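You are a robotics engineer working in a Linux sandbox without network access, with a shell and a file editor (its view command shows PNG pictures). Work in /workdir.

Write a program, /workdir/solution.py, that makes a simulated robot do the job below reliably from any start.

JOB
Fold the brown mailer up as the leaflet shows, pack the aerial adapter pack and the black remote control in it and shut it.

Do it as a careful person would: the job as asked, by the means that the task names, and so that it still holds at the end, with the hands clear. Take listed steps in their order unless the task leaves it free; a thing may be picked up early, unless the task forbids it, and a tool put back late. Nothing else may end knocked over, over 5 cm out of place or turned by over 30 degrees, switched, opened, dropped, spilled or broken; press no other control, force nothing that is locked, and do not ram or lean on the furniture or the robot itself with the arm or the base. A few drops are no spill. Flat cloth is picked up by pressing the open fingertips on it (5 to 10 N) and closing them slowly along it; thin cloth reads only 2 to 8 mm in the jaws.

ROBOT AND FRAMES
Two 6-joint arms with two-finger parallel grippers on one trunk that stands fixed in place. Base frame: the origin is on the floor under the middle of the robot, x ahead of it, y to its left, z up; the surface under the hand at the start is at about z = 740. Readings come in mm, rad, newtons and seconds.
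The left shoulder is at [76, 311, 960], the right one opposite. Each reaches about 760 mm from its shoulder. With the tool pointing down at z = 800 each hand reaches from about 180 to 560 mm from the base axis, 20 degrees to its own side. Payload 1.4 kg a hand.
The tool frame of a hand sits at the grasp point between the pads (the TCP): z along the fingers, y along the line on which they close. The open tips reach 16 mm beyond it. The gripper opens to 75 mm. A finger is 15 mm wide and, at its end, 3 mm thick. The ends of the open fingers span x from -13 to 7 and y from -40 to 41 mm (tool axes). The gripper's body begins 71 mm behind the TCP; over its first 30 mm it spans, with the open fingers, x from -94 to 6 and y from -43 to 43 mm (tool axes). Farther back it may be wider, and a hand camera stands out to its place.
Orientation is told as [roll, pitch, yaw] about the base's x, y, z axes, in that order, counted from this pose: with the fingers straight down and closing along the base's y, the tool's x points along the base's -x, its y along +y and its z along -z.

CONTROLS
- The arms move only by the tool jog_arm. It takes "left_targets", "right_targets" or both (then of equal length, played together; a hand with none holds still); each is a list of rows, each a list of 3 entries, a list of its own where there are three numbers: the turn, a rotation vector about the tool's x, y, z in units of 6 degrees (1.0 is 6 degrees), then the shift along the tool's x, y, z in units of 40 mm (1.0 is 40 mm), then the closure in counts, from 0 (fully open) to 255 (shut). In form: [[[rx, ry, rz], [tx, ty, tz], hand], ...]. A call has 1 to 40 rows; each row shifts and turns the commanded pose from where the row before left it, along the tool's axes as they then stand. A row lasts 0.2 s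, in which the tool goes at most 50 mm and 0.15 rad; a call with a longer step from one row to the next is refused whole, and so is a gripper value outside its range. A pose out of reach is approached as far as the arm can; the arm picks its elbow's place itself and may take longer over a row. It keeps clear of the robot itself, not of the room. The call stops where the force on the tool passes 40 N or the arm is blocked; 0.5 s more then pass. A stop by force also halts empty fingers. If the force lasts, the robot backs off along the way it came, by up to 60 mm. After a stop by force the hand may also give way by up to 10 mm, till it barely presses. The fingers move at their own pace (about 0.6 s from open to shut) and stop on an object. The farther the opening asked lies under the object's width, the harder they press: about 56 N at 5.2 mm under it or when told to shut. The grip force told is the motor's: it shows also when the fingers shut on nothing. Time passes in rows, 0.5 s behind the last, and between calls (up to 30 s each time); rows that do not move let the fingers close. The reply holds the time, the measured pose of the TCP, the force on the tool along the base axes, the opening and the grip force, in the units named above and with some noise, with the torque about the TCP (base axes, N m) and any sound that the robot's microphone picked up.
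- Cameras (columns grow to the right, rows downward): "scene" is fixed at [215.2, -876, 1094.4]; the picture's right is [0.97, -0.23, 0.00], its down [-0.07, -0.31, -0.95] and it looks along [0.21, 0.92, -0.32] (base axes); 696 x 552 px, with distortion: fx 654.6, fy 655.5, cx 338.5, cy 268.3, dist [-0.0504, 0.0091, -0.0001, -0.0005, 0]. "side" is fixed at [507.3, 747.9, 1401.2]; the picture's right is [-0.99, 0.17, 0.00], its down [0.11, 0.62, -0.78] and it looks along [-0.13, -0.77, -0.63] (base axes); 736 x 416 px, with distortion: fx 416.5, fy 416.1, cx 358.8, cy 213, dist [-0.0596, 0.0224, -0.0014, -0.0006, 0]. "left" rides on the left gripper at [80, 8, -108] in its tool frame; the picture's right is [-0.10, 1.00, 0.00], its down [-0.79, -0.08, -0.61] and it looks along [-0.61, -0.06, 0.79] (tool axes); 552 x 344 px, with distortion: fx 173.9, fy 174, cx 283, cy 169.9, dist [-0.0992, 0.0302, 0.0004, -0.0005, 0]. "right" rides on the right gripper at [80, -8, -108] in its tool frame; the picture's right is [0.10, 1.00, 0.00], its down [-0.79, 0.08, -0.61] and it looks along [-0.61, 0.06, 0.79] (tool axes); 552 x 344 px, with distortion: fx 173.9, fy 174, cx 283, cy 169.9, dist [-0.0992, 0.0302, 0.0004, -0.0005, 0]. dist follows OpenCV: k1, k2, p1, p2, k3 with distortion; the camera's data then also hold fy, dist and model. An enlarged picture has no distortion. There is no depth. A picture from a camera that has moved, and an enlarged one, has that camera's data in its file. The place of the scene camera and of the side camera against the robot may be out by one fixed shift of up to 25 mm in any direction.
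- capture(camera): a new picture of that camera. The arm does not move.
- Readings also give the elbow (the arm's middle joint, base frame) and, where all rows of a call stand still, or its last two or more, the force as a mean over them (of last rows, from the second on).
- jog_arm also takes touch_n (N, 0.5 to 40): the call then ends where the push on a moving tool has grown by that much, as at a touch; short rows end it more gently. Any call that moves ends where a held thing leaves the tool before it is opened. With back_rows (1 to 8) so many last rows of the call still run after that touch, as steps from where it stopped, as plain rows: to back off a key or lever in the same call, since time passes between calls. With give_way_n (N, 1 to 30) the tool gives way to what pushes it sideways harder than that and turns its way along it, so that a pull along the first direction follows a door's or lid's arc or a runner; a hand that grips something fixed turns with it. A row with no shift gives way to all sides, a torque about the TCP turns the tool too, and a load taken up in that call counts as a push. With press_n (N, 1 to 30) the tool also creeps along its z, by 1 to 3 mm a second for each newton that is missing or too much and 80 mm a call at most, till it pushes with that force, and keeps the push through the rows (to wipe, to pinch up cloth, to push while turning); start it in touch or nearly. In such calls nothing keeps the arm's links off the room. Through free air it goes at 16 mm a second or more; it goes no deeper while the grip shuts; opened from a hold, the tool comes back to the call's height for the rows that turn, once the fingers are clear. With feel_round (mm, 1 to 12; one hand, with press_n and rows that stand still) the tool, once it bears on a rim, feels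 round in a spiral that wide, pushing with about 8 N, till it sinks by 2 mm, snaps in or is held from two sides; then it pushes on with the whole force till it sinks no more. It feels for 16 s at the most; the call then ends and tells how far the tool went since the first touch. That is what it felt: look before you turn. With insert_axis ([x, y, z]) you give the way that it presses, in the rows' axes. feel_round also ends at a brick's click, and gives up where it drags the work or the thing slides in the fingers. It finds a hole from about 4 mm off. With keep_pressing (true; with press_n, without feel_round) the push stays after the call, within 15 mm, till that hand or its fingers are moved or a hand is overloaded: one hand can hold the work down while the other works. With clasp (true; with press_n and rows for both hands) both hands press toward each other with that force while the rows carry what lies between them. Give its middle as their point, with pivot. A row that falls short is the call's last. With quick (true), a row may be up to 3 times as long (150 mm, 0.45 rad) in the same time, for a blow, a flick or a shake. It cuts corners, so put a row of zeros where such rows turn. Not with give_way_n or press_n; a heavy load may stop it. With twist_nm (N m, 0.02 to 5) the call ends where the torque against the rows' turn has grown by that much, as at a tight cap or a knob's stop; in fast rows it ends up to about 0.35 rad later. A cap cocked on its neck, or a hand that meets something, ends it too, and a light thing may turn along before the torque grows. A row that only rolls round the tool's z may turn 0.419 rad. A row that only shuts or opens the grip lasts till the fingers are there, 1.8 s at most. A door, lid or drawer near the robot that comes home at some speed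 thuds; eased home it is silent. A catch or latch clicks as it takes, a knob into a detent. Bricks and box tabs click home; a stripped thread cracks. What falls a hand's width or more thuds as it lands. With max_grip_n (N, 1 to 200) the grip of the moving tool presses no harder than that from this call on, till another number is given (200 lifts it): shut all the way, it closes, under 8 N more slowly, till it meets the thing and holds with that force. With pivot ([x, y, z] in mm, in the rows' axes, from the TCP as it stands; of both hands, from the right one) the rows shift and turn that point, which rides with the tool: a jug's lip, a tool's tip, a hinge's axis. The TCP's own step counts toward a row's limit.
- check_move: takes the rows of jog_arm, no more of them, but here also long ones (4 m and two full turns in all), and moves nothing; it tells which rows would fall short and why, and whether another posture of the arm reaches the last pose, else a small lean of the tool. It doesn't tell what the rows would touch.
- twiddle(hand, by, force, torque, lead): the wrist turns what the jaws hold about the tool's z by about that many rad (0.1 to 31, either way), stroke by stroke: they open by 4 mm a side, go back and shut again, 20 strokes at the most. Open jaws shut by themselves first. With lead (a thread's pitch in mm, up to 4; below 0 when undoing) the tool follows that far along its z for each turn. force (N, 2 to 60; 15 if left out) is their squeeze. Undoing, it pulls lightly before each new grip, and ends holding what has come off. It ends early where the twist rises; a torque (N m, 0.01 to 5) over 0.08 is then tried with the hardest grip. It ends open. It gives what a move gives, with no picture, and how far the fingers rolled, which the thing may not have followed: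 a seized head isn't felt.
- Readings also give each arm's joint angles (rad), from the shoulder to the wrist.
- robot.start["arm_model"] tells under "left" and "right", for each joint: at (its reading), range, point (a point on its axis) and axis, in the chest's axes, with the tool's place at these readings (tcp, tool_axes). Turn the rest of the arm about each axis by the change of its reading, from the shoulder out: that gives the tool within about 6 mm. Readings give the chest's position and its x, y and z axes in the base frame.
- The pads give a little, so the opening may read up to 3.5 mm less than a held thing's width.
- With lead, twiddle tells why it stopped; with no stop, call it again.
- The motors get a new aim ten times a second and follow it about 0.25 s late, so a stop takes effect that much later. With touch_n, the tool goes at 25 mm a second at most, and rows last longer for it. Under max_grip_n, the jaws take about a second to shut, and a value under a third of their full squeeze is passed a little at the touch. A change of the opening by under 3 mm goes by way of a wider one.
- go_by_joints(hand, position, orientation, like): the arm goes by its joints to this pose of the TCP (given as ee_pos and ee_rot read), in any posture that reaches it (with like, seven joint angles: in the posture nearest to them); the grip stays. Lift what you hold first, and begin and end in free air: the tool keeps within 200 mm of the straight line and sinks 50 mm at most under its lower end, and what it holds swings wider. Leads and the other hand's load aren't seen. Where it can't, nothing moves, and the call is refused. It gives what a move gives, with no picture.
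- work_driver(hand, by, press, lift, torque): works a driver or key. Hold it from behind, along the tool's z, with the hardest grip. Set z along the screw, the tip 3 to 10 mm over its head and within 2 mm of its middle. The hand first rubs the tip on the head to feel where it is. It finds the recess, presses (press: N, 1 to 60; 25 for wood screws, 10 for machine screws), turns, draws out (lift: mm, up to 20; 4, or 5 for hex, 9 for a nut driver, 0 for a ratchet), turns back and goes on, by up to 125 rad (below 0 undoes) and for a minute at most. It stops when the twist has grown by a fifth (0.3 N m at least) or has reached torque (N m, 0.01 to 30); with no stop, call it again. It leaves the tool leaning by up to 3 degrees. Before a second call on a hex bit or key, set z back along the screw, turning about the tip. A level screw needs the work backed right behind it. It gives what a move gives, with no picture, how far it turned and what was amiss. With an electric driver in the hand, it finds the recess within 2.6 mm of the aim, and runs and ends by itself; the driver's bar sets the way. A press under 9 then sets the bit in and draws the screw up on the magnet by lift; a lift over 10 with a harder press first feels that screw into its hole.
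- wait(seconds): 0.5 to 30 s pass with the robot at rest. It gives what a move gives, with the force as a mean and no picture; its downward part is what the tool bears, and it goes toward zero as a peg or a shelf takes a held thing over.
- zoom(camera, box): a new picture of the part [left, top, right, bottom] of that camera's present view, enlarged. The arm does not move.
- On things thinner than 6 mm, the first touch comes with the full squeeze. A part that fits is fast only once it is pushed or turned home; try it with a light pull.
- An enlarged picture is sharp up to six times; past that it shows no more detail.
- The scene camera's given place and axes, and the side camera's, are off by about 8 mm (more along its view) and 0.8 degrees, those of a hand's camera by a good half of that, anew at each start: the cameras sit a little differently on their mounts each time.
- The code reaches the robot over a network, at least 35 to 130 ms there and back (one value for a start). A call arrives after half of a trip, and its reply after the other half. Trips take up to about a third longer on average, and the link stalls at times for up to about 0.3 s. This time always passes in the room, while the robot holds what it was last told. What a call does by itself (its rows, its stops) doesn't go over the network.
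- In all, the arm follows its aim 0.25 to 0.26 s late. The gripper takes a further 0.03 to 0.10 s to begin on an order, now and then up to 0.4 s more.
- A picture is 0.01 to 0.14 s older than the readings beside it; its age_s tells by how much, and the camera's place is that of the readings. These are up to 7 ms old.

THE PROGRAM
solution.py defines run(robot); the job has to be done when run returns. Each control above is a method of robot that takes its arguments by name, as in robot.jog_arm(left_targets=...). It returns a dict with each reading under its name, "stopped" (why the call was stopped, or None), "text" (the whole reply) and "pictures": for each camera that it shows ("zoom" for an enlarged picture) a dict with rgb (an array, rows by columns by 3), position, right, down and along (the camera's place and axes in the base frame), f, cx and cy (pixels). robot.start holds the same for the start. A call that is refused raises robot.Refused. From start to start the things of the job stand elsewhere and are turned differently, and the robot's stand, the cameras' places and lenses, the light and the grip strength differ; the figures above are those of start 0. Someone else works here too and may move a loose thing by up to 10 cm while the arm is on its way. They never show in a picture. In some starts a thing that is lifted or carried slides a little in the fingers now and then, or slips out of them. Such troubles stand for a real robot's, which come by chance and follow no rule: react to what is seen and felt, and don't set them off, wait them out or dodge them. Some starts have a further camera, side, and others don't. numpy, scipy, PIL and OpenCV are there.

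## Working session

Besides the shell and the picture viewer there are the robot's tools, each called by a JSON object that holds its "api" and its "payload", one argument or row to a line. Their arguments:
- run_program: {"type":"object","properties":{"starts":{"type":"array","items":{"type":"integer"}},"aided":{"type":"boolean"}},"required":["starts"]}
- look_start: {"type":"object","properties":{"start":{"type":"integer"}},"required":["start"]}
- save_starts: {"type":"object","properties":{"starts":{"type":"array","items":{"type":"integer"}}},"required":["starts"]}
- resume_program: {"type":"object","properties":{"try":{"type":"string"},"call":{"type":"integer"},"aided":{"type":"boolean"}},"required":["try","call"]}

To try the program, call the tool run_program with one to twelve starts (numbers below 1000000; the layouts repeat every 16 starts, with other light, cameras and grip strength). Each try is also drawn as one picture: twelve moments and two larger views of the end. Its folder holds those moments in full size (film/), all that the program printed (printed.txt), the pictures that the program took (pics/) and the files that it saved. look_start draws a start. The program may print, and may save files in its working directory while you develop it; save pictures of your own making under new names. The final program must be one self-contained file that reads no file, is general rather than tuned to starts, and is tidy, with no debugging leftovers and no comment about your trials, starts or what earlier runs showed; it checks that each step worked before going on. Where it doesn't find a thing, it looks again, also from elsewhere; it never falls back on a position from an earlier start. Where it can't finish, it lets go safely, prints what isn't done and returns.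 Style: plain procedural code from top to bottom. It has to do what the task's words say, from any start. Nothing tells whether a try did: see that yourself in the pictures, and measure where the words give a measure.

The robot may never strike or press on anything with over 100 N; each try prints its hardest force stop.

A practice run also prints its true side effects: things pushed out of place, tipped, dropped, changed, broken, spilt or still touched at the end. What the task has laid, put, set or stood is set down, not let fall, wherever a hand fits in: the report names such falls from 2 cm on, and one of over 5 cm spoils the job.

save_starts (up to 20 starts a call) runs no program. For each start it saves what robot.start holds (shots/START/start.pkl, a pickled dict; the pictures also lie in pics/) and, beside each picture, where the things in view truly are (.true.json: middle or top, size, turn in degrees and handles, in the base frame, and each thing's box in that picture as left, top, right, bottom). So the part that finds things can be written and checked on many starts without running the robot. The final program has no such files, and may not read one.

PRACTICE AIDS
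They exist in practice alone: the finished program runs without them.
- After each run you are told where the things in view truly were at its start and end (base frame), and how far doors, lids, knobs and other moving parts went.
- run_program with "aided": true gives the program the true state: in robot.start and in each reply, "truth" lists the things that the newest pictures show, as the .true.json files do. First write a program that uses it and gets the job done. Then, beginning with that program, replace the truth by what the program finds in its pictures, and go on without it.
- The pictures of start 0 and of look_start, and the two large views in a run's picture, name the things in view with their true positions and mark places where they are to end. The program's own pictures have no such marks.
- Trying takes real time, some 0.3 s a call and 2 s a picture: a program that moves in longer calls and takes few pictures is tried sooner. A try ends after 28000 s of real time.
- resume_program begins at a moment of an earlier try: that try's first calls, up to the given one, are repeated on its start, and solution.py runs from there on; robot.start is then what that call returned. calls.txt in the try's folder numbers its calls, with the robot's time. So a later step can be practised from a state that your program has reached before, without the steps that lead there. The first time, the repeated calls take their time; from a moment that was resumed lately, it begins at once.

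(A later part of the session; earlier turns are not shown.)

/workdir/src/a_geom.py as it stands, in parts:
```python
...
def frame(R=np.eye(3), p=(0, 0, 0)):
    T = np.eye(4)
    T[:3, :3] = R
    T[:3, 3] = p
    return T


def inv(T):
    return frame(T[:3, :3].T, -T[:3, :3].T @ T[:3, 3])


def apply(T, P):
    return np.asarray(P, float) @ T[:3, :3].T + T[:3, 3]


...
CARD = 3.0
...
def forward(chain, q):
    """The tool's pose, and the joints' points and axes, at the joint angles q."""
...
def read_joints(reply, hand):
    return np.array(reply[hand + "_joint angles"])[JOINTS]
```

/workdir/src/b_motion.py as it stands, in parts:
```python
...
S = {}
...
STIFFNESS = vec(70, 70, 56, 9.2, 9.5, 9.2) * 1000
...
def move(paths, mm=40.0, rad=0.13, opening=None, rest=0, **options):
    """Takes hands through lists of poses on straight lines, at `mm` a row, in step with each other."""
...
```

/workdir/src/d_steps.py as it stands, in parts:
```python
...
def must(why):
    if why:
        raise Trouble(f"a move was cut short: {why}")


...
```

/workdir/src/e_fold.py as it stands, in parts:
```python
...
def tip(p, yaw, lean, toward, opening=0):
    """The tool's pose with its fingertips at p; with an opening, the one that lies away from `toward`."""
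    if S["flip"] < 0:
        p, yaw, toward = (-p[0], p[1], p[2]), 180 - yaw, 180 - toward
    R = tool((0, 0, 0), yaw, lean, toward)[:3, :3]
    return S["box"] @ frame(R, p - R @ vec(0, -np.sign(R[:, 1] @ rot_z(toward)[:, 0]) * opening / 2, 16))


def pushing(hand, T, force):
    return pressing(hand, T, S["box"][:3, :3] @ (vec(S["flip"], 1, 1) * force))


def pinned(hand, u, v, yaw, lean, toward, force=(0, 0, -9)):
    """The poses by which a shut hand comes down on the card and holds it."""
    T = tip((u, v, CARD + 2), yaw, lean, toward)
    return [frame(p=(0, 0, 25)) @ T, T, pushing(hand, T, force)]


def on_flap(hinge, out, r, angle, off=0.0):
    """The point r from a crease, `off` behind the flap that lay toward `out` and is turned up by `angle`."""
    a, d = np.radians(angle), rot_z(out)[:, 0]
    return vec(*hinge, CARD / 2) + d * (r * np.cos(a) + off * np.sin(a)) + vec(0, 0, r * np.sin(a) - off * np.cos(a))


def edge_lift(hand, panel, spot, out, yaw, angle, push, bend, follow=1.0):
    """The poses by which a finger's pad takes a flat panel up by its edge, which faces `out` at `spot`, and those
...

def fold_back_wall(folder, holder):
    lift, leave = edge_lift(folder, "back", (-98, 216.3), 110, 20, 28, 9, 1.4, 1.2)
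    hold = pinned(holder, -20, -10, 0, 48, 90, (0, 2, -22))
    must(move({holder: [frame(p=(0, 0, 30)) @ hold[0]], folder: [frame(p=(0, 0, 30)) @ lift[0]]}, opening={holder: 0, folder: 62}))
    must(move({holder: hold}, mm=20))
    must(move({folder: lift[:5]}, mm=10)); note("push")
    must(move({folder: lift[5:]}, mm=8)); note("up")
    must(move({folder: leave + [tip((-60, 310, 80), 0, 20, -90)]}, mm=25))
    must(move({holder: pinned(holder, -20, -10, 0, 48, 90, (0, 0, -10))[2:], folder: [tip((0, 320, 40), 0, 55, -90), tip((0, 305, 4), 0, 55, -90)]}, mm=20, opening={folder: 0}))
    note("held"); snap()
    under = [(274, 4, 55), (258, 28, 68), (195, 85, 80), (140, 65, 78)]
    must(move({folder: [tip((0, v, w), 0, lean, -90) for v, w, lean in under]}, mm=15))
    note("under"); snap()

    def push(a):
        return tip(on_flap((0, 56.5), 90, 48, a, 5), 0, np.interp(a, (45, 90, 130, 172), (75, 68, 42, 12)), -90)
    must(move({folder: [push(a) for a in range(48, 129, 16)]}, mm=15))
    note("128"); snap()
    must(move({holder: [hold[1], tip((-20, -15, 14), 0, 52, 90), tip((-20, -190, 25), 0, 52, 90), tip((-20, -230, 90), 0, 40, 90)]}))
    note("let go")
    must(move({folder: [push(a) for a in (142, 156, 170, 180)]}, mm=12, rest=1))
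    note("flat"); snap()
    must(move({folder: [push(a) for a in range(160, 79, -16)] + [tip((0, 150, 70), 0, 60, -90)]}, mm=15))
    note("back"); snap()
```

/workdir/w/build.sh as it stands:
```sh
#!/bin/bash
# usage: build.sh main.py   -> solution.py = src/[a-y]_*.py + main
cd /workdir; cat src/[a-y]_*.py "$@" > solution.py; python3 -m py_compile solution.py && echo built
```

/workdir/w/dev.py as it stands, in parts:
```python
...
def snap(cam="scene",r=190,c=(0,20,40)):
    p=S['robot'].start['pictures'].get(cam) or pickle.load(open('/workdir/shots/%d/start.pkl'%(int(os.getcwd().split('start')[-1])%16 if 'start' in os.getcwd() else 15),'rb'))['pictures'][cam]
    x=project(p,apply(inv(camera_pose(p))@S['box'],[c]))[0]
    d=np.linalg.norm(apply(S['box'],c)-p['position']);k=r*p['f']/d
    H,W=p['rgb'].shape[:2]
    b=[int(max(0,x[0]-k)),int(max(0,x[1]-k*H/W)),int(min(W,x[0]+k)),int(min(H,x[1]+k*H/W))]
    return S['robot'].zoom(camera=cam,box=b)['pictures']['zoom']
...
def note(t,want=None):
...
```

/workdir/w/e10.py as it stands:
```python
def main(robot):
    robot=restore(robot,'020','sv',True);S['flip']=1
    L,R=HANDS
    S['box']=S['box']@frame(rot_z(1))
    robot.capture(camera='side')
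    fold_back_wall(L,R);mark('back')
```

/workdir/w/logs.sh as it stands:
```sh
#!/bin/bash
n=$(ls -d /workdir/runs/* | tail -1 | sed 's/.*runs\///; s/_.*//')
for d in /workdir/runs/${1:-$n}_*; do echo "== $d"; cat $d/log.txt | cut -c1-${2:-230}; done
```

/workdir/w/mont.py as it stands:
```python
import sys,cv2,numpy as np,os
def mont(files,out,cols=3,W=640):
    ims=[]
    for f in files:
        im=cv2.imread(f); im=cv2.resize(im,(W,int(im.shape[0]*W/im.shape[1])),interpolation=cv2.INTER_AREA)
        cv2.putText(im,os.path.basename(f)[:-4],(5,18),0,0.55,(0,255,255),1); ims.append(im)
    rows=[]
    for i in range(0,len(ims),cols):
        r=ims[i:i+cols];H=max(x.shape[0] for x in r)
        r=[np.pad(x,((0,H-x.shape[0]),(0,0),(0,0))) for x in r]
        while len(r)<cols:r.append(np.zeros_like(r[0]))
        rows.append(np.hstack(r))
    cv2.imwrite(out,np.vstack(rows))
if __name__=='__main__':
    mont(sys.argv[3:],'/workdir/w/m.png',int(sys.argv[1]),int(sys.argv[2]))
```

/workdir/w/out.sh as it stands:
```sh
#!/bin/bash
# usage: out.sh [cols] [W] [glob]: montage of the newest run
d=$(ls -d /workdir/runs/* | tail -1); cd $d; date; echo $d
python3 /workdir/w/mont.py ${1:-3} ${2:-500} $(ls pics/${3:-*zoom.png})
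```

{"api": "resume_program", "payload": {
  "try": "018_start15",
  "call": 52,
  "aided": true
}}

```text
start 15: the program ran to its end; ended at 103 s after 10 calls; force stops 1, the hardest at 40 N; side effects: none; picture: runs/037_start15/film.png
truly, at the start (base frame, mm): brown mailer middle [297.0, -20.0, 741.0], turned -88.0 degrees; aerial adapter pack middle [283.0, -416.0, 750.0], turned 65.0 degrees; brown mailer inside top [301.0, -20.0, 743.0], turned -88.0 degrees; black remote control middle [354.0, 287.0, 749.0], turned -84.0 degrees; brown mailer right inner wall middle [306.0, -214.0, 741.0], turned to 0.0 degrees (shut 90.0, open 0.0); brown mailer right wall top middle [304.0, -179.0, 741.0], turned to 0.0 degrees (shut 90.0, open 0.0); brown mailer right outer wall middle [303.0, -145.0, 741.0], turned to -0.0 degrees (shut 90.0, open 0.0); brown mailer left outer wall middle [292.0, 105.0, 741.0], turned to -0.0 degrees (shut 90.0, open 0.0); brown mailer left wall top middle [290.0, 140.0, 741.0], turned to 0.0 degrees (shut 90.0, open 0.0); brown mailer right back ear middle [389.0, -131.0, 741.0], turned to 0.0 degrees (shut 90.0, open 0.0); brown mailer left back ear middle [379.0, 99.0, 741.0], turned to 0.0 degrees (shut 90.0, open 0.0); brown mailer left inner wall middle [289.0, 174.0, 741.0], turned to 0.0 degrees (shut 90.0, open 0.0); brown mailer right front ear middle [216.0, -138.0, 741.0], turned to -0.0 degrees (shut 90.0, open 0.0); brown mailer left front ear middle [206.0, 91.0, 741.0], turned to -0.0 degrees (shut 90.0, open 0.0); brown mailer back wall middle [385.0, -16.0, 741.0], turned to -0.0 degrees (shut 90.0, open 0.0); brown mailer left lid wing middle [467.0, 93.0, 741.0], turned to 0.0 degrees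 (shut 90.0, open 0.0)
truly, at the end (base frame, mm): brown mailer middle [384.0, -88.0, 741.0], turned -10.0 degrees; aerial adapter pack middle [283.0, -416.0, 750.0], turned 65.0 degrees; brown mailer inside top [384.0, -84.0, 743.0], turned -10.0 degrees; black remote control middle [354.0, 287.0, 749.0], turned -84.0 degrees; brown mailer tuck flap middle [430.0, 164.0, 752.0], turned to -0.0 degrees (shut 90.0, open 0.0); brown mailer front wall middle [368.0, -174.0, 742.0], turned to 0.2 degrees (shut 90.0, open 0.0); brown mailer left outer wall middle [261.0, -65.0, 742.0], turned to 0.0 degrees (shut 90.0, open 0.0); brown mailer back wall middle [400.0, -1.0, 741.0], turned to -0.0 degrees (shut 90.0, open 0.0); brown mailer left front ear middle [255.0, -153.0, 742.0], turned to 0.1 degrees (shut 90.0, open 0.0); brown mailer lid middle [415.0, 83.0, 746.0], turned to 4.2 degrees (shut 90.0, open 0.0); brown mailer right outer wall middle [507.0, -111.0, 742.0], turned to 0.0 degrees (shut 90.0, open 0.0); brown mailer left wall top middle [226.0, -59.0, 742.0], turned to 0.0 degrees (shut 90.0, open 0.0); brown mailer right front ear middle [481.0, -194.0, 742.0], turned to 0.1 degrees (shut 90.0, open 0.0); brown mailer left back ear middle [286.0, 18.0, 742.0], turned to 0.1 degrees (shut 90.0, open 0.0); brown mailer left lid wing middle [312.0, 103.0, 746.0], turned to 0.5 degrees (shut 90.0, open 0.0); brown mailer right back ear middle [512.0, -24.0, 742.0], turned to 0.1 degrees (shut 90.0, open 0.0)
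truly, parts that move: brown mailer right inner wall turns from 90 (shut) to 0 (open) degrees: 0 at the start, 0 to 0 on the way, 0 at the end; brown mailer right wall top turns from 90 (shut) to 0 (open) degrees: 0 at the start, 0 to 0 on the way, 0 at the end; brown mailer right outer wall turns from 90 (shut) to 0 (open) degrees: -0 at the start, -0 to -0 on the way, 0 at the end; brown mailer left outer wall turns from 90 (shut) to 0 (open) degrees: -0 at the start, -0 to -0 on the way, 0 at the end; brown mailer left wall top turns from 90 (shut) to 0 (open) degrees: 0 at the start, 0 to 0 on the way, 0 at the end; brown mailer right back ear turns from 90 (shut) to 0 (open) degrees: 0 at the start, 0 to 0.1 on the way, 0.1 at the end; brown mailer left back ear turns from 90 (shut) to 0 (open) degrees: 0 at the start, 0 to 0.1 on the way, 0.1 at the end; brown mailer left inner wall turns from 90 (shut) to 0 (open) degrees: 0 at the start, 0 to 0 on the way, -0 at the end
```

```bash
cd /workdir && w/logs.sh; w/out.sh
```

```text
== /workdir/runs/037_start15
push t=94 L[-83 184  3]F[-4 7 3]w63 R[-20 -14  0]F[0 -1 23]w0 off1,0,-0,z0,t0 
up t=97 L[-56 117 57]F[-1 0 0]w62 R[-20 -14  0]F[-1 -2 22]w0 off1,0,-0,z0,t0 lid=4
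held t=102 L[4 306  8]F[0 0 1]w0 R[-19 -13  2]F[0 1 10]w0 off1,0,-0,z0,t0 lid=4
  File "solution.py", line 935, in run
    try: main(robot)
         ~~~~^^^^^^^
  File "solution.py", line 952, in main
    fold_back_wall(L,R);mark('back')
    ~~~~~~~~~~~~~~^^^^^
  File "solution.py", line 863, in fold_back_wall
    must(move({folder: [tip((0, v, w), 0, lean, -90) for v, w, lean in under]}, mm=15))
    ~~~~^^^^^^^^^^^^^^^^^^^^^^^^^^^^^^^^^^^^^^^^^^^^^^^^^^^^^^^^^^^^^^^^^^^^^^^^^^^^^^^
  File "solution.py", line 708, in must
    raise Trouble(f"a move was cut short: {why}")
<run_path>.Trouble: a move was cut short: stopped in row 3 (left hand): the force on the tool passed its limit at 40 N (the readings are from after the stop); the commanded pose is now the measured one

fail t=103 STOP stopped in row 3 (left hand): the force on the tool passed its limit at 40 N (the readings L[2 293  8]F[2 1 -1]w0 R[-18 -8  9]F[0 0 0]w0 off1,0,-0,z0,t0 lid=4
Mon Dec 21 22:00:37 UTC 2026
/workdir/runs/037_start15
```

```bash
cd /workdir && tail -4 runs/037*/calls.txt | cut -c1-900; cat > w/t10.py <<'E'
exec(open('/workdir/w/col.py').read())
log=pickle.load(open(glob.glob('runs/037*/moves.pkl')[0],'rb'))
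np.set_printoptions(precision=2)
for a,r in log[-2:]:
    print(r['text'][:1500])
    q=read_joints(r,'left');T,P,A=forward(S['chain']['left'],q)
    J=np.cross(A,apply(T,(0,0,16))-P).T
    C=J@np.diag(1/STIFFNESS)@J.T;print(np.linalg.inv(C),np.linalg.eigh(C))
    print([np.round(x[:3,3]) for x in a['left']][:6])
E
python3 w/t10.py
```

```text
59 101.6 s jog_arm
60 101.7 s zoom
61 102.8 s jog_arm
62 102.9 s zoom
time_s: 101.6
left_ee_pos: [437.6, 226.2, 755.4]
left_ee_rot: [-0.942, -0.016, -0.176]
left_wrist_force: [0.2, 0.1, 1.3]
left_wrist_torque: [0.06, 0.03, -0.02]
left_width: 0.0
left_finger_force: 42.3
left_joint angles: [-0.115, 1.168, 0.0, 1.234, 1.105, 0.681, -0.475]
left_elbow: [318.6, 329.5, 1063.1]
right_ee_pos: [360.8, -112.7, 756.8]
right_ee_rot: [0.841, 0.044, -0.192]
right_wrist_force: [-0.1, 0.9, 9.8]
right_wrist_torque: [0.08, -0.01, -0.02]
right_width: 0.1
right_finger_force: 42.8
right_joint angles: [0.171, 0.707, 0.0, 2.208, -0.117, 0.785, 0.527]
right_elbow: [247.8, -269.2, 1161.1]
left joints allow a turn about the tool's z of: [1.571, -2.618]
right joints allow a turn about the tool's z of: [1.571, -2.618]
chest position: [-0.2, 0.1, 960.1]
chest axes: [[1.0, 0.0, 0.0001], [0.0, 1.0, -0.0001], [-0.0001, 0.0001, 1.0]]
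stops so far: 1, the hardest at 40 N
[[ 0.16 -0.02 -0.02]
 [-0.02  0.32  0.12]
 [-0.02  0.12  0.25]] EighResult(eigenvalues=array([2.45, 6.11, 6.33]), eigenvectors=array([[ 0.11, -0.  ,  0.99],
       [-0.8 , -0.6 ,  0.09],
       [-0.59,  0.8 ,  0.07]]))
[array([388., 236., 825.]), array([400., 237., 816.]), array([412., 239., 806.]), array([424., 240., 797.]), array([436., 241., 787.]), array([435., 234., 769.])]
time_s: 102.8
left_ee_pos: [433.9, 214.2, 754.7]
left_ee_rot: [-0.967, 0.002, -0.166]
left_wrist_force: [1.8, 0.5, -0.7]
left_wrist_torque: [-0.03, 0.05, 0.05]
left_width: 0.0
left_finger_force: 0.0
left_joint angles: [-0.094, 1.164, 0.0, 1.265, 1.072, 0.651, -0.438]
left_elbow: [323.8, 325.6, 1068.9]
right_ee_pos: [362.5, -108.6, 763.3]
right_ee_rot: [0.876, 0.045, -0.185]
right_wrist_force: [0.1, -0.1, 0.1]
right_wrist_torque: [0.05, -0.01, 0.02]
right_width: 0.1
right_finger_force: 42.8
right_joint angles: [0.173, 0.703, 0.0, 2.204, -0.127, 0.752, 0.536]
right_elbow: [246.2, -267.8, 1161.3]
left joints allow a turn about the tool's z of: [1.571, -2.618]
chest position: [-0.1, -0.0, 960.1]
chest axes: [[1.0, 0.0, 0.0], [0.0, 1.0, 0.0], [0.0, 0.0, 1.0]]
stops so far: 2, the hardest at 40 N
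stopped in row 3 (left hand): the force on the tool passed its limit at 40 N (the readings are from after the stop); the commanded pose is now the measured one
[[ 0.16 -0.02 -0.02]
 [-0.02  0.34  0.12]
 [-0.02  0.12  0.25]] EighResult(eigenvalues=array([2.35, 6.03, 6.27]), eigenvectors=array([[ 0.12, -0.45,  0.89],
       [-0.81, -0.56, -0.17],
       [-0.57,  0.7 ,  0.43]]))
[array([432., 216., 751.]), array([430., 206., 751.]), array([429., 196., 751.]), array([427., 189., 762.]), array([426., 181., 772.]), array([424., 171., 781.])]
```

```bash
cd /workdir
python3 - <<'E'
s=open('src/e_fold.py').read()
i=s.index('def fold_back_wall');j=s.index('    note("held"); snap()')
s=s[:i]+'''def fold_back_wall(folder, holder):
    lift, leave = edge_lift(folder, "lid", (-98, 216.3), 110, 20, 36, 11, 2)
    hold = pinned(holder, -52, 95, 0, 48, 90, (-1, 3, -24))
    must(move({holder: [frame(p=(0, 0, 30)) @ hold[0]], folder: [frame(p=(0, 0, 30)) @ lift[0]]}, opening={holder: 0, folder: 62}))
    must(move({holder: hold}, mm=20))
    must(move({folder: lift[:5]}, mm=10)); note("push")
    must(move({folder: lift[5:]}, mm=8)); note("up")
    must(move({folder: leave + [tip((-60, 310, 90), 0, 10, -90)]}, mm=25))
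    away, hold = hold[1::-1], pinned(holder, -20, -10, 0, 48, 90, (0, 0, -10))
    must(move({holder: away + hold, folder: [tip((0, 320, 70), 0, 30, -90), tip((0, 320, 40), 0, 55, -90), tip((0, 305, 10), 0, 55, -90)]}, mm=20, opening={folder: 0}))
'''+s[j:]
s=s.replace("(274, 4, 55)","(272, 10, 55)")
open('src/e_fold.py','w').write(s)
E
w/build.sh w/dev.py w/e10.py
```

```text
built
```

{"api": "resume_program", "payload": {
  "try": "018_start15",
  "call": 52,
  "aided": true
}}

```text
start 15: the program ran to its end; ended at 122 s after 17 calls; force stops 0; side effects: none; picture: runs/038_start15/film.png
truly, at the start (base frame, mm): brown mailer middle [297.0, -20.0, 741.0], turned -88.0 degrees; aerial adapter pack middle [283.0, -416.0, 750.0], turned 65.0 degrees; brown mailer inside top [301.0, -20.0, 743.0], turned -88.0 degrees; black remote control middle [354.0, 287.0, 749.0], turned -84.0 degrees; brown mailer right inner wall middle [306.0, -214.0, 741.0], turned to 0.0 degrees (shut 90.0, open 0.0); brown mailer right wall top middle [304.0, -179.0, 741.0], turned to 0.0 degrees (shut 90.0, open 0.0); brown mailer right outer wall middle [303.0, -145.0, 741.0], turned to -0.0 degrees (shut 90.0, open 0.0); brown mailer left outer wall middle [292.0, 105.0, 741.0], turned to -0.0 degrees (shut 90.0, open 0.0); brown mailer left wall top middle [290.0, 140.0, 741.0], turned to 0.0 degrees (shut 90.0, open 0.0); brown mailer right back ear middle [389.0, -131.0, 741.0], turned to 0.0 degrees (shut 90.0, open 0.0); brown mailer left back ear middle [379.0, 99.0, 741.0], turned to 0.0 degrees (shut 90.0, open 0.0); brown mailer left inner wall middle [289.0, 174.0, 741.0], turned to 0.0 degrees (shut 90.0, open 0.0); brown mailer right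 front ear middle [216.0, -138.0, 741.0], turned to -0.0 degrees (shut 90.0, open 0.0); brown mailer left front ear middle [206.0, 91.0, 741.0], turned to -0.0 degrees (shut 90.0, open 0.0); brown mailer back wall middle [385.0, -16.0, 741.0], turned to -0.0 degrees (shut 90.0, open 0.0); brown mailer left lid wing middle [467.0, 93.0, 741.0], turned to 0.0 degrees (shut 90.0, open 0.0)
truly, at the end (base frame, mm): brown mailer middle [321.0, -309.0, 741.0], turned -19.0 degrees; aerial adapter pack middle [270.0, -460.0, 750.0], turned 70.0 degrees; brown mailer inside top [322.0, -305.0, 743.0], turned -19.0 degrees; black remote control middle [354.0, 287.0, 749.0], turned -84.0 degrees; brown mailer front wall middle [292.0, -392.0, 742.0], turned to 1.0 degrees (shut 90.0, open 0.0); brown mailer back wall middle [350.0, -226.0, 748.0], turned to 12.0 degrees (shut 90.0, open 0.0); brown mailer right outer wall middle [439.0, -350.0, 742.0], turned to 0.0 degrees (shut 90.0, open 0.0); brown mailer tuck flap middle [399.0, -86.0, 826.0], turned to 0.9 degrees (shut 90.0, open 0.0); brown mailer right front ear middle [401.0, -429.0, 742.0], turned to 0.1 degrees (shut 90.0, open 0.0); brown mailer right back ear middle [458.0, -266.0, 748.0], turned to 0.2 degrees (shut 90.0, open 0.0); brown mailer left outer wall middle [203.0, -268.0, 742.0], turned to 0.0 degrees (shut 90.0, open 0.0); brown mailer right wall top middle [472.0, -362.0, 742.0], turned to -0.1 degrees (shut 90.0, open 0.0); brown mailer left front ear middle [184.0, -353.0, 742.0], turned to 0.1 degrees (shut 90.0, open 0.0); brown mailer lid middle [376.0, -153.0, 783.0], turned to 19.0 degrees (shut 90.0, open 0.0); brown mailer left back ear middle [241.0, -190.0, 748.0], turned to 0.3 degrees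 (shut 90.0, open 0.0); brown mailer left wall top middle [170.0, -256.0, 742.0], turned to -0.0 degrees (shut 90.0, open 0.0)
truly, parts that move: brown mailer right inner wall turns from 90 (shut) to 0 (open) degrees: 0 at the start, 0 to 0 on the way, 0 at the end; brown mailer right wall top turns from 90 (shut) to 0 (open) degrees: 0 at the start, -0.1 to 0 on the way, -0.1 at the end; brown mailer right outer wall turns from 90 (shut) to 0 (open) degrees: -0 at the start, -0.1 to 0.2 on the way, 0 at the end; brown mailer left outer wall turns from 90 (shut) to 0 (open) degrees: -0 at the start, -0.1 to 0.2 on the way, 0 at the end; brown mailer left wall top turns from 90 (shut) to 0 (open) degrees: 0 at the start, 0 to 0 on the way, -0 at the end; brown mailer right back ear turns from 90 (shut) to 0 (open) degrees: 0 at the start, 0 to 0.2 on the way, 0.2 at the end; brown mailer left back ear turns from 90 (shut) to 0 (open) degrees: 0 at the start, 0 to 0.3 on the way, 0.3 at the end; brown mailer left inner wall turns from 90 (shut) to 0 (open) degrees: 0 at the start, 0 to 0 on the way, -0 at the end
```

```bash
cd /workdir && w/logs.sh; w/out.sh
```

```text
== /workdir/runs/038_start15
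push t=95 L[-83 183  3]F[-3 10 5]w63 R[-55 87 -4]F[0 -2 25]w0 off0,0,-0,z1,t0 
up t=98 L[-84 163 50]F[-3 9 4]w63 R[-55 87 -4]F[1 -2 25]w0 off0,0,-0,z1,t0 lid=40 wing-=6
held t=106 L[2 305 14]F[-1 0 0]w0 R[-17 -15  2]F[1 -1 11]w0 off0,0,-0,z0,t0 lid=12
under t=110 L[0 140 59]F[1 2 -2]w0 R[-17 -15  2]F[0 0 8]w0 off1,-16,-3,z0,t0 back=10 lid=39
128 t=113 L[10 47 39]F[-1 6 1]w0 R[-17 -15  2]F[0 -1 9]w0 off-3,-57,-8,z0,t0 back=36 lid=37
let go t=116 L[3 35 41]F[0 1 1]w0 R[-14 -227  94]F[2 0 -1]w0 off-8,-133,-7,z9,t5 back=17 lid=24
flat t=118 L[2 9 10]F[-1 2 0]w0 R[-15 -227  94]F[1 0 1]w0 off-23,-228,-10,z1,t0 back=17 lid=24
back t=122 L[-2 147 68]F[0 1 0]w0 R[-15 -227  94]F[0 -1 -1]w0 off-24,-228,-9,z0,t0 back=12 lid=19
MARK back call 38
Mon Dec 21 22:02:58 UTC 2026
/workdir/runs/038_start15
```

```bash
cd /workdir && python3 - <<'E'
s=open('src/e_fold.py').read()
s=s.replace("110, 20, 36, 11, 2)","110, 20, 29, 11, 2)").replace("48, 90, (0, 0, -10))","48, 90, (0, 1, -18))")
s=s.replace("""    under = [(272, 10, 55), (258, 28, 68), (195, 85, 80), (140, 65, 78)]
    must(move({folder: [tip((0, v, w), 0, lean, -90) for v, w, lean in under]}, mm=15))
""","""    under = [(272, 10, 55), (256, 32, 70), (205, 52, 80), (152, 37, 80), (143, 62, 80), (124, 86, 80), (103, 58, 80)]
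    for v, w, lean in under:
        must(move({folder: [tip((0, v, w), 0, lean, -90)]}, mm=15));note('u')
""").replace("for a in range(48, 129, 16)","for a in range(58, 129, 14)")
open('src/e_fold.py','w').write(s)
E
w/build.sh w/dev.py w/e10.py
```

```text
built
```

{"api": "resume_program", "payload": {
  "try": "018_start15",
  "call": 52,
  "aided": true
}}

```text
start 15: the program ran to its end; ended at 126 s after 23 calls; force stops 0; side effects: none; picture: runs/039_start15/film.png
truly, at the start (base frame, mm): brown mailer middle [297.0, -20.0, 741.0], turned -88.0 degrees; aerial adapter pack middle [283.0, -416.0, 750.0], turned 65.0 degrees; brown mailer inside top [301.0, -20.0, 743.0], turned -88.0 degrees; black remote control middle [354.0, 287.0, 749.0], turned -84.0 degrees; brown mailer right inner wall middle [306.0, -214.0, 741.0], turned to 0.0 degrees (shut 90.0, open 0.0); brown mailer right wall top middle [304.0, -179.0, 741.0], turned to 0.0 degrees (shut 90.0, open 0.0); brown mailer right outer wall middle [303.0, -145.0, 741.0], turned to -0.0 degrees (shut 90.0, open 0.0); brown mailer left outer wall middle [292.0, 105.0, 741.0], turned to -0.0 degrees (shut 90.0, open 0.0); brown mailer left wall top middle [290.0, 140.0, 741.0], turned to 0.0 degrees (shut 90.0, open 0.0); brown mailer right back ear middle [389.0, -131.0, 741.0], turned to 0.0 degrees (shut 90.0, open 0.0); brown mailer left back ear middle [379.0, 99.0, 741.0], turned to 0.0 degrees (shut 90.0, open 0.0); brown mailer left inner wall middle [289.0, 174.0, 741.0], turned to 0.0 degrees (shut 90.0, open 0.0); brown mailer right front ear middle [216.0, -138.0, 741.0], turned to -0.0 degrees (shut 90.0, open 0.0); brown mailer left front ear middle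 [206.0, 91.0, 741.0], turned to -0.0 degrees (shut 90.0, open 0.0); brown mailer back wall middle [385.0, -16.0, 741.0], turned to -0.0 degrees (shut 90.0, open 0.0); brown mailer left lid wing middle [467.0, 93.0, 741.0], turned to 0.0 degrees (shut 90.0, open 0.0)
truly, at the end (base frame, mm): brown mailer middle [349.0, -195.0, 741.0], turned -17.0 degrees; aerial adapter pack middle [283.0, -416.0, 750.0], turned 65.0 degrees; brown mailer inside top [350.0, -191.0, 743.0], turned -17.0 degrees; black remote control middle [354.0, 287.0, 749.0], turned -84.0 degrees; brown mailer front wall middle [324.0, -279.0, 742.0], turned to 0.4 degrees (shut 90.0, open 0.0); brown mailer tuck flap middle [395.0, -41.0, 911.0], turned to 0.1 degrees (shut 90.0, open 0.0); brown mailer right front ear middle [434.0, -311.0, 742.0], turned to 0.1 degrees (shut 90.0, open 0.0); brown mailer lid middle [384.0, -77.0, 838.0], turned to 13.9 degrees (shut 90.0, open 0.0); brown mailer left front ear middle [214.0, -245.0, 742.0], turned to 0.1 degrees (shut 90.0, open 0.0); brown mailer left lid wing middle [284.0, -47.0, 838.0], turned to 0.8 degrees (shut 90.0, open 0.0); brown mailer right lid wing middle [485.0, -107.0, 838.0], turned to 0.1 degrees (shut 90.0, open 0.0); brown mailer right outer wall middle [469.0, -231.0, 742.0], turned to 0.1 degrees (shut 90.0, open 0.0); brown mailer back wall middle [371.0, -121.0, 765.0], turned to 48.8 degrees (shut 90.0, open 0.0); brown mailer left outer wall middle [229.0, -159.0, 742.0], turned to 0.0 degrees (shut 90.0, open 0.0); brown mailer right wall top middle [502.0, -241.0, 742.0], turned to -0.1 degrees (shut 90.0, open 0.0); brown mailer left back ear middle [261.0, -89.0, 764.0], turned to 0.4 degrees (shut 90.0, open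 0.0)
truly, parts that move: brown mailer right inner wall turns from 90 (shut) to 0 (open) degrees: 0 at the start, 0 to 0 on the way, 0 at the end; brown mailer right wall top turns from 90 (shut) to 0 (open) degrees: 0 at the start, -0.1 to 0 on the way, -0.1 at the end; brown mailer right outer wall turns from 90 (shut) to 0 (open) degrees: -0 at the start, -0 to 0.4 on the way, 0.1 at the end; brown mailer left outer wall turns from 90 (shut) to 0 (open) degrees: -0 at the start, -0 to 0.8 on the way, 0 at the end; brown mailer left wall top turns from 90 (shut) to 0 (open) degrees: 0 at the start, 0 to 0 on the way, 0 at the end; brown mailer right back ear turns from 90 (shut) to 0 (open) degrees: 0 at the start, 0 to 0.4 on the way, 0.4 at the end; brown mailer left back ear turns from 90 (shut) to 0 (open) degrees: 0 at the start, 0 to 0.4 on the way, 0.4 at the end; brown mailer left inner wall turns from 90 (shut) to 0 (open) degrees: 0 at the start, 0 to 0 on the way, -0 at the end
```

```bash
cd /workdir && w/logs.sh; w/out.sh
```

```text
== /workdir/runs/039_start15
push t=95 L[-83 183  3]F[-3 10 5]w63 R[-55 87 -4]F[0 -2 25]w0 off0,0,-0,z1,t0 
up t=98 L[-83 169 43]F[-8 13 3]w63 R[-55 87 -4]F[0 -2 25]w0 off0,0,-0,z1,t0 lid=33 wing-=8
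held t=106 L[2 305 15]F[0 0 0]w0 R[-20 -15  0]F[0 -1 20]w0 off0,0,-0,z0,t0 lid=8
u t=107 L[1 271  9]F[1 0 -1]w0 R[-20 -15  0]F[-1 -1 19]w0 off0,0,-0,z0,t0 lid=8
u t=108 L[3 255 34]F[-2 -1 0]w0 R[-20 -15  0]F[-1 0 19]w0 off0,0,-0,z0,t0 lid=15
u t=110 L[3 206 54]F[2 3 -2]w0 R[-20 -15  0]F[-1 0 19]w0 off0,0,-0,z0,t0 back=6 lid=21
u t=111 L[14 175 47]F[2 11 2]w0 R[-19 -17  0]F[0 -2 19]w0 off3,-9,-2,z0,t0 lid=34 tuck=-6
u t=112 L[1 144 55]F[2 3 -4]w0 R[-19 -17  0]F[0 -4 20]w0 off3,-9,-2,z0,t0 back=16 lid=29
u t=113 L[4 127 76]F[3 2 -3]w0 R[-19 -17  0]F[1 -3 21]w0 off3,-9,-2,z0,t0 back=30 lid=29
u t=114 L[10 111 64]F[1 5 -1]w0 R[-19 -17  0]F[-1 -3 21]w0 off3,-9,-2,z0,t0 back=35 lid=27
under t=114 L[10 111 64]F[1 5 -1]w0 R[-19 -17  0]F[-1 -3 21]w0 off3,-9,-2,z0,t0 back=35 lid=27
128 t=117 L[6 32 53]F[-3 3 3]w0 R[-19 -17  0]F[0 -4 21]w0 off3,-10,-2,z0,t0 back=106 lid=14
let go t=120 L[5 30 52]F[0 0 0]w0 R[-21 -228  92]F[-1 1 1]w0 off-0,-60,-3,z0,t0 back=57 lid=13
flat t=122 L[3 9 10]F[-1 1 0]w0 R[-21 -228  92]F[0 0 1]w0 off-11,-108,-7,z0,t0 back=63 lid=16
back t=126 L[-2 146 70]F[-2 -2 0]w0 R[-21 -228  92]F[0 0 0]w0 off-15,-111,-7,z0,t0 back=49 lid=14
MARK back call 44
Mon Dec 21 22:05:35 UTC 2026
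/workdir/runs/039_start15
```

```bash
cd /workdir && python3 w/mont.py 3 520 $(ls runs/039*/pics/*zoom.png | tail -5) $(ls runs/039*/pics/*side.png | tail -1); ls runs/039*/film
```

```text
00_84s.png
01_91s.png
02_91s.png
03_98s.png
04_98s.png
05_106s.png
06_106s.png
07_112s.png
08_112s.png
09_120s.png
10_120s.png
11_126s.png
```

View /workdir/w/m.png

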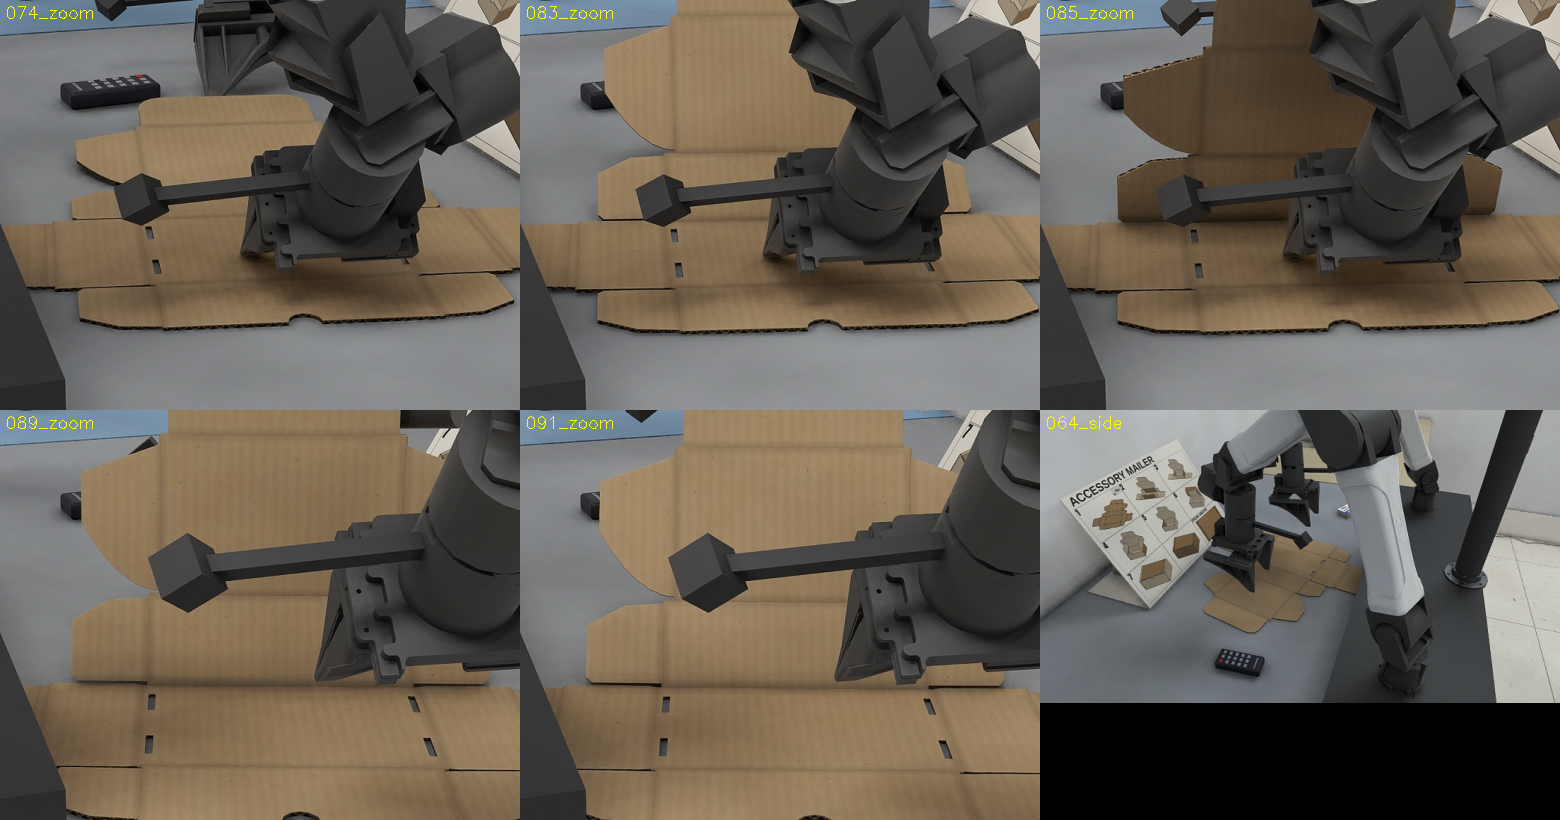

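```bash
cd /workdir && python3 - <<'E'
s=open('src/e_fold.py').read()
i=s.index('    away, hold = hold[1::-1]')
s=s[:i]+'''    away, hold = hold[1::-1], pinned(holder, -15, -28, 0, 58, 90, (0, 1, -22))
    must(move({holder: away + hold, folder: [tip((0, 320, 70), 0, 30, -90), tip((0, 320, 40), 0, 55, -90), tip((0, 305, 10), 0, 55, -90)]}, mm=20, opening={folder: 0}))
    note("held")
    under = [(272, 10, 55), (252, 36, 72), (212, 74, 82), (172, 60, 82), (152, 48, 82), (140, 68, 80), (120, 88, 80), (100, 60, 80)]
    for v, w, lean in under:
        must(move({folder: [tip((0, v, w), 0, lean, -90)]}, mm=15));note('u')

    def push(a):
        T = tip(on_flap((0, 56.5), 90, 45, a, 4), 0, np.interp(a, (45, 90, 130, 172), (78, 70, 45, 18)), -90)
        return pushing(folder, T, on_flap((0, 0), 90, 0, a, -3) - (0, 0, CARD / 2))
    for a in (60, 80, 100, 120, 135, 150, 162, 174):
        must(move({folder: [push(a)]}, mm=12));note(str(a))
    snap()
    must(move({folder: [push(a) for a in range(160, 79, -16)] + [tip((0, 150, 70), 0, 60, -90)]}, mm=15))
    note("back"); snap()
    must(move({holder: hold[1::-1] + [tip((0, -100, 100), 0, 30, 90)]}, mm=20))
    note("done")
'''
open('src/e_fold.py','w').write(s)
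E
w/build.sh w/dev.py w/e10.py
```

```text
built
```

{"api": "resume_program", "payload": {
  "try": "018_start15",
  "call": 52,
  "aided": true
}}

```text
start 15: the simulator could not run this start; take another
```

```bash
cd /workdir && w/logs.sh; w/out.sh
```

```text
== /workdir/runs/039_start15
push t=95 L[-83 183  3]F[-3 10 5]w63 R[-55 87 -4]F[0 -2 25]w0 off0,0,-0,z1,t0 
up t=98 L[-83 169 43]F[-8 13 3]w63 R[-55 87 -4]F[0 -2 25]w0 off0,0,-0,z1,t0 lid=33 wing-=8
held t=106 L[2 305 15]F[0 0 0]w0 R[-20 -15  0]F[0 -1 20]w0 off0,0,-0,z0,t0 lid=8
u t=107 L[1 271  9]F[1 0 -1]w0 R[-20 -15  0]F[-1 -1 19]w0 off0,0,-0,z0,t0 lid=8
u t=108 L[3 255 34]F[-2 -1 0]w0 R[-20 -15  0]F[-1 0 19]w0 off0,0,-0,z0,t0 lid=15
u t=110 L[3 206 54]F[2 3 -2]w0 R[-20 -15  0]F[-1 0 19]w0 off0,0,-0,z0,t0 back=6 lid=21
u t=111 L[14 175 47]F[2 11 2]w0 R[-19 -17  0]F[0 -2 19]w0 off3,-9,-2,z0,t0 lid=34 tuck=-6
u t=112 L[1 144 55]F[2 3 -4]w0 R[-19 -17  0]F[0 -4 20]w0 off3,-9,-2,z0,t0 back=16 lid=29
u t=113 L[4 127 76]F[3 2 -3]w0 R[-19 -17  0]F[1 -3 21]w0 off3,-9,-2,z0,t0 back=30 lid=29
u t=114 L[10 111 64]F[1 5 -1]w0 R[-19 -17  0]F[-1 -3 21]w0 off3,-9,-2,z0,t0 back=35 lid=27
under t=114 L[10 111 64]F[1 5 -1]w0 R[-19 -17  0]F[-1 -3 21]w0 off3,-9,-2,z0,t0 back=35 lid=27
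128 t=117 L[6 32 53]F[-3 3 3]w0 R[-19 -17  0]F[0 -4 21]w0 off3,-10,-2,z0,t0 back=106 lid=14
let go t=120 L[5 30 52]F[0 0 0]w0 R[-21 -228  92]F[-1 1 1]w0 off-0,-60,-3,z0,t0 back=57 lid=13
flat t=122 L[3 9 10]F[-1 1 0]w0 R[-21 -228  92]F[0 0 1]w0 off-11,-108,-7,z0,t0 back=63 lid=16
back t=126 L[-2 146 70]F[-2 -2 0]w0 R[-21 -228  92]F[0 0 0]w0 off-15,-111,-7,z0,t0 back=49 lid=14
MARK back call 44
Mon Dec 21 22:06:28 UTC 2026
/workdir/runs/039_start15
```

{"api": "resume_program", "payload": {
  "try": "018_start15",
  "call": 52,
  "aided": true
}}

```text
start 15: the program ran to its end; ended at 131 s after 27 calls; force stops 1, the hardest at 40 N; side effects: none; picture: runs/041_start15/film.png
truly, at the start (base frame, mm): brown mailer middle [297.0, -20.0, 741.0], turned -88.0 degrees; aerial adapter pack middle [283.0, -416.0, 750.0], turned 65.0 degrees; brown mailer inside top [301.0, -20.0, 743.0], turned -88.0 degrees; black remote control middle [354.0, 287.0, 749.0], turned -84.0 degrees; brown mailer right inner wall middle [306.0, -214.0, 741.0], turned to 0.0 degrees (shut 90.0, open 0.0); brown mailer right wall top middle [304.0, -179.0, 741.0], turned to 0.0 degrees (shut 90.0, open 0.0); brown mailer right outer wall middle [303.0, -145.0, 741.0], turned to -0.0 degrees (shut 90.0, open 0.0); brown mailer left outer wall middle [292.0, 105.0, 741.0], turned to -0.0 degrees (shut 90.0, open 0.0); brown mailer left wall top middle [290.0, 140.0, 741.0], turned to 0.0 degrees (shut 90.0, open 0.0); brown mailer right back ear middle [389.0, -131.0, 741.0], turned to 0.0 degrees (shut 90.0, open 0.0); brown mailer left back ear middle [379.0, 99.0, 741.0], turned to 0.0 degrees (shut 90.0, open 0.0); brown mailer left inner wall middle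 [289.0, 174.0, 741.0], turned to 0.0 degrees (shut 90.0, open 0.0); brown mailer right front ear middle [216.0, -138.0, 741.0], turned to -0.0 degrees (shut 90.0, open 0.0); brown mailer left front ear middle [206.0, 91.0, 741.0], turned to -0.0 degrees (shut 90.0, open 0.0); brown mailer back wall middle [385.0, -16.0, 741.0], turned to -0.0 degrees (shut 90.0, open 0.0); brown mailer left lid wing middle [467.0, 93.0, 741.0], turned to 0.0 degrees (shut 90.0, open 0.0)
truly, at the end (base frame, mm): brown mailer middle [383.0, -88.0, 741.0], turned -10.0 degrees; aerial adapter pack middle [283.0, -416.0, 750.0], turned 65.0 degrees; brown mailer inside top [384.0, -84.0, 743.0], turned -10.0 degrees; black remote control middle [354.0, 287.0, 749.0], turned -84.0 degrees; brown mailer lid middle [396.0, -17.0, 858.0], turned to 11.0 degrees (shut 90.0, open 0.0); brown mailer back wall middle [395.0, -26.0, 772.0], turned to 77.0 degrees (shut 90.0, open 0.0); brown mailer front wall middle [368.0, -175.0, 742.0], turned to 0.5 degrees (shut 90.0, open 0.0); brown mailer left lid wing middle [293.0, 2.0, 858.0], turned to 0.8 degrees (shut 90.0, open 0.0); brown mailer right lid wing middle [500.0, -36.0, 858.0], turned to 0.1 degrees (shut 90.0, open 0.0); brown mailer tuck flap middle [397.0, -14.0, 940.0], turned to -0.2 degrees (shut 90.0, open 0.0); brown mailer left back ear middle [282.0, -5.0, 771.0], turned to -1.1 degrees (shut 90.0, open 0.0); brown mailer right back ear middle [508.0, -46.0, 771.0], turned to -1.1 degrees (shut 90.0, open 0.0); brown mailer right front ear middle [481.0, -194.0, 742.0], turned to 0.1 degrees (shut 90.0, open 0.0); brown mailer left front ear middle [255.0, -153.0, 742.0], turned to 0.1 degrees (shut 90.0, open 0.0);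 brown mailer right outer wall middle [506.0, -111.0, 742.0], turned to 0.0 degrees (shut 90.0, open 0.0); brown mailer left outer wall middle [260.0, -66.0, 742.0], turned to 0.0 degrees (shut 90.0, open 0.0)
truly, parts that move: brown mailer right inner wall turns from 90 (shut) to 0 (open) degrees: 0 at the start, 0 to 0 on the way, -0 at the end; brown mailer right wall top turns from 90 (shut) to 0 (open) degrees: 0 at the start, 0 to 0 on the way, 0 at the end; brown mailer right outer wall turns from 90 (shut) to 0 (open) degrees: -0 at the start, -0 to 0.3 on the way, 0 at the end; brown mailer left outer wall turns from 90 (shut) to 0 (open) degrees: -0 at the start, -0 to 0.2 on the way, 0 at the end; brown mailer left wall top turns from 90 (shut) to 0 (open) degrees: 0 at the start, 0 to 0 on the way, 0 at the end; brown mailer right back ear turns from 90 (shut) to 0 (open) degrees: 0 at the start, -13.4 to 0.2 on the way, -1.1 at the end; brown mailer left back ear turns from 90 (shut) to 0 (open) degrees: 0 at the start, -13.4 to 0.2 on the way, -1.1 at the end; brown mailer left inner wall turns from 90 (shut) to 0 (open) degrees: 0 at the start, 0 to 0 on the way, -0 at the end
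```

```bash
cd /workdir && w/logs.sh; w/out.sh
```

```text
== /workdir/runs/041_start15
push t=95 L[-82 183  3]F[-6 11 4]w63 R[-54 87 -3]F[1 -3 26]w0 off0,0,-0,z1,t0 
up t=98 L[-83 169 43]F[-7 12 4]w63 R[-54 87 -3]F[-1 -2 24]w0 off1,0,-0,z1,t0 lid=33 wing-=8
held t=106 L[2 306 14]F[-1 -1 0]w0 R[-13 -31  0]F[1 -2 23]w0 off0,0,-0,z0,t0 lid=8
u t=108 L[1 271  9]F[2 1 0]w0 R[-13 -31  0]F[0 -1 23]w0 off0,0,-0,z0,t0 lid=8
u t=109 L[3 253 38]F[-1 -1 1]w0 R[-13 -31  0]F[-1 0 23]w0 off0,0,-0,z0,t0 lid=16
u t=110 L[2 214 74]F[-2 1 -1]w0 R[-13 -31  0]F[0 0 24]w0 off0,0,-0,z0,t0 back=10 lid=23
u t=111 L[0 176 53]F[2 4 -4]w0 R[-13 -31  0]F[0 0 22]w0 off0,0,-0,z0,t0 back=10 lid=24
u t=112 L[6 158 42]F[2 1 -1]w0 R[-13 -31  0]F[2 -2 23]w0 off0,0,-0,z0,t0 back=10 lid=24
u t=113 L[4 145 56]F[1 1 -4]w0 R[-13 -31  0]F[-1 -1 24]w0 off0,0,-0,z0,t0 back=21 lid=23
u t=114 L[4 123 77]F[2 3 -3]w0 R[-13 -31  0]F[1 -2 24]w0 off0,0,-0,z0,t0 back=39 lid=23
u t=115 L[8 107 65]F[1 5 0]w0 R[-13 -31  0]F[0 -1 25]w0 off0,0,-0,z0,t0 back=45 lid=21
60 t=117 L[7 83 57]F[-2 4 2]w0 R[-13 -31  0]F[0 -1 25]w0 off0,0,-0,z0,t0 back=62 lid=12
80 t=118 L[6 69 51]F[2 4 -1]w0 R[-13 -31  0]F[1 -1 23]w0 off0,0,-0,z0,t0 back=72 lid=12
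100 t=119 L[5 51 53]F[0 3 1]w0 R[-13 -31  0]F[1 0 24]w0 off0,0,-0,z0,t0 back=94 lid=12
120 t=120 L[5 32 48]F[1 1 2]w0 R[-13 -31  0]F[0 -1 23]w0 off0,0,-0,z0,t0 back=117 lid=12
135 t=121 L[4 23 42]F[-2 2 2]w0 R[-13 -32  0]F[0 -1 24]w0 off0,0,-0,z0,t0 back=130 lid=12
150 t=122 L[5 19 38]F[1 3 4]w0 R[-13 -31  0]F[0 -1 23]w0 off0,0,-0,z0,t0 back=136 backE+=-3 backE-=-3 lid=12
162 t=123 L[5 17 36]F[2 3 7]w0 R[-13 -31  0]F[0 -1 24]w0 off0,0,-0,z0,t0 back=140 backE+=-9 backE-=-9 lid=11
174 t=124 L[5 17 34]F[-2 3 10]w0 R[-13 -31  0]F[0 -1 23]w0 off0,0,-0,z0,t0 back=142 backE+=-13 backE-=-13 lid=8
back t=128 L[-2 148 73]F[3 0 -2]w0 R[-13 -31  0]F[-1 -2 24]w0 off0,0,-0,z0,t0 back=77 lid=11
done t=131 L[-2 148 73]F[1 0 -1]w0 R[1 -98 103]F[2 0 0]w0 off0,0,-0,z0,t0 back=77 lid=11
MARK back call 48
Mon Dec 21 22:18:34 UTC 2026
/workdir/runs/041_start15
```

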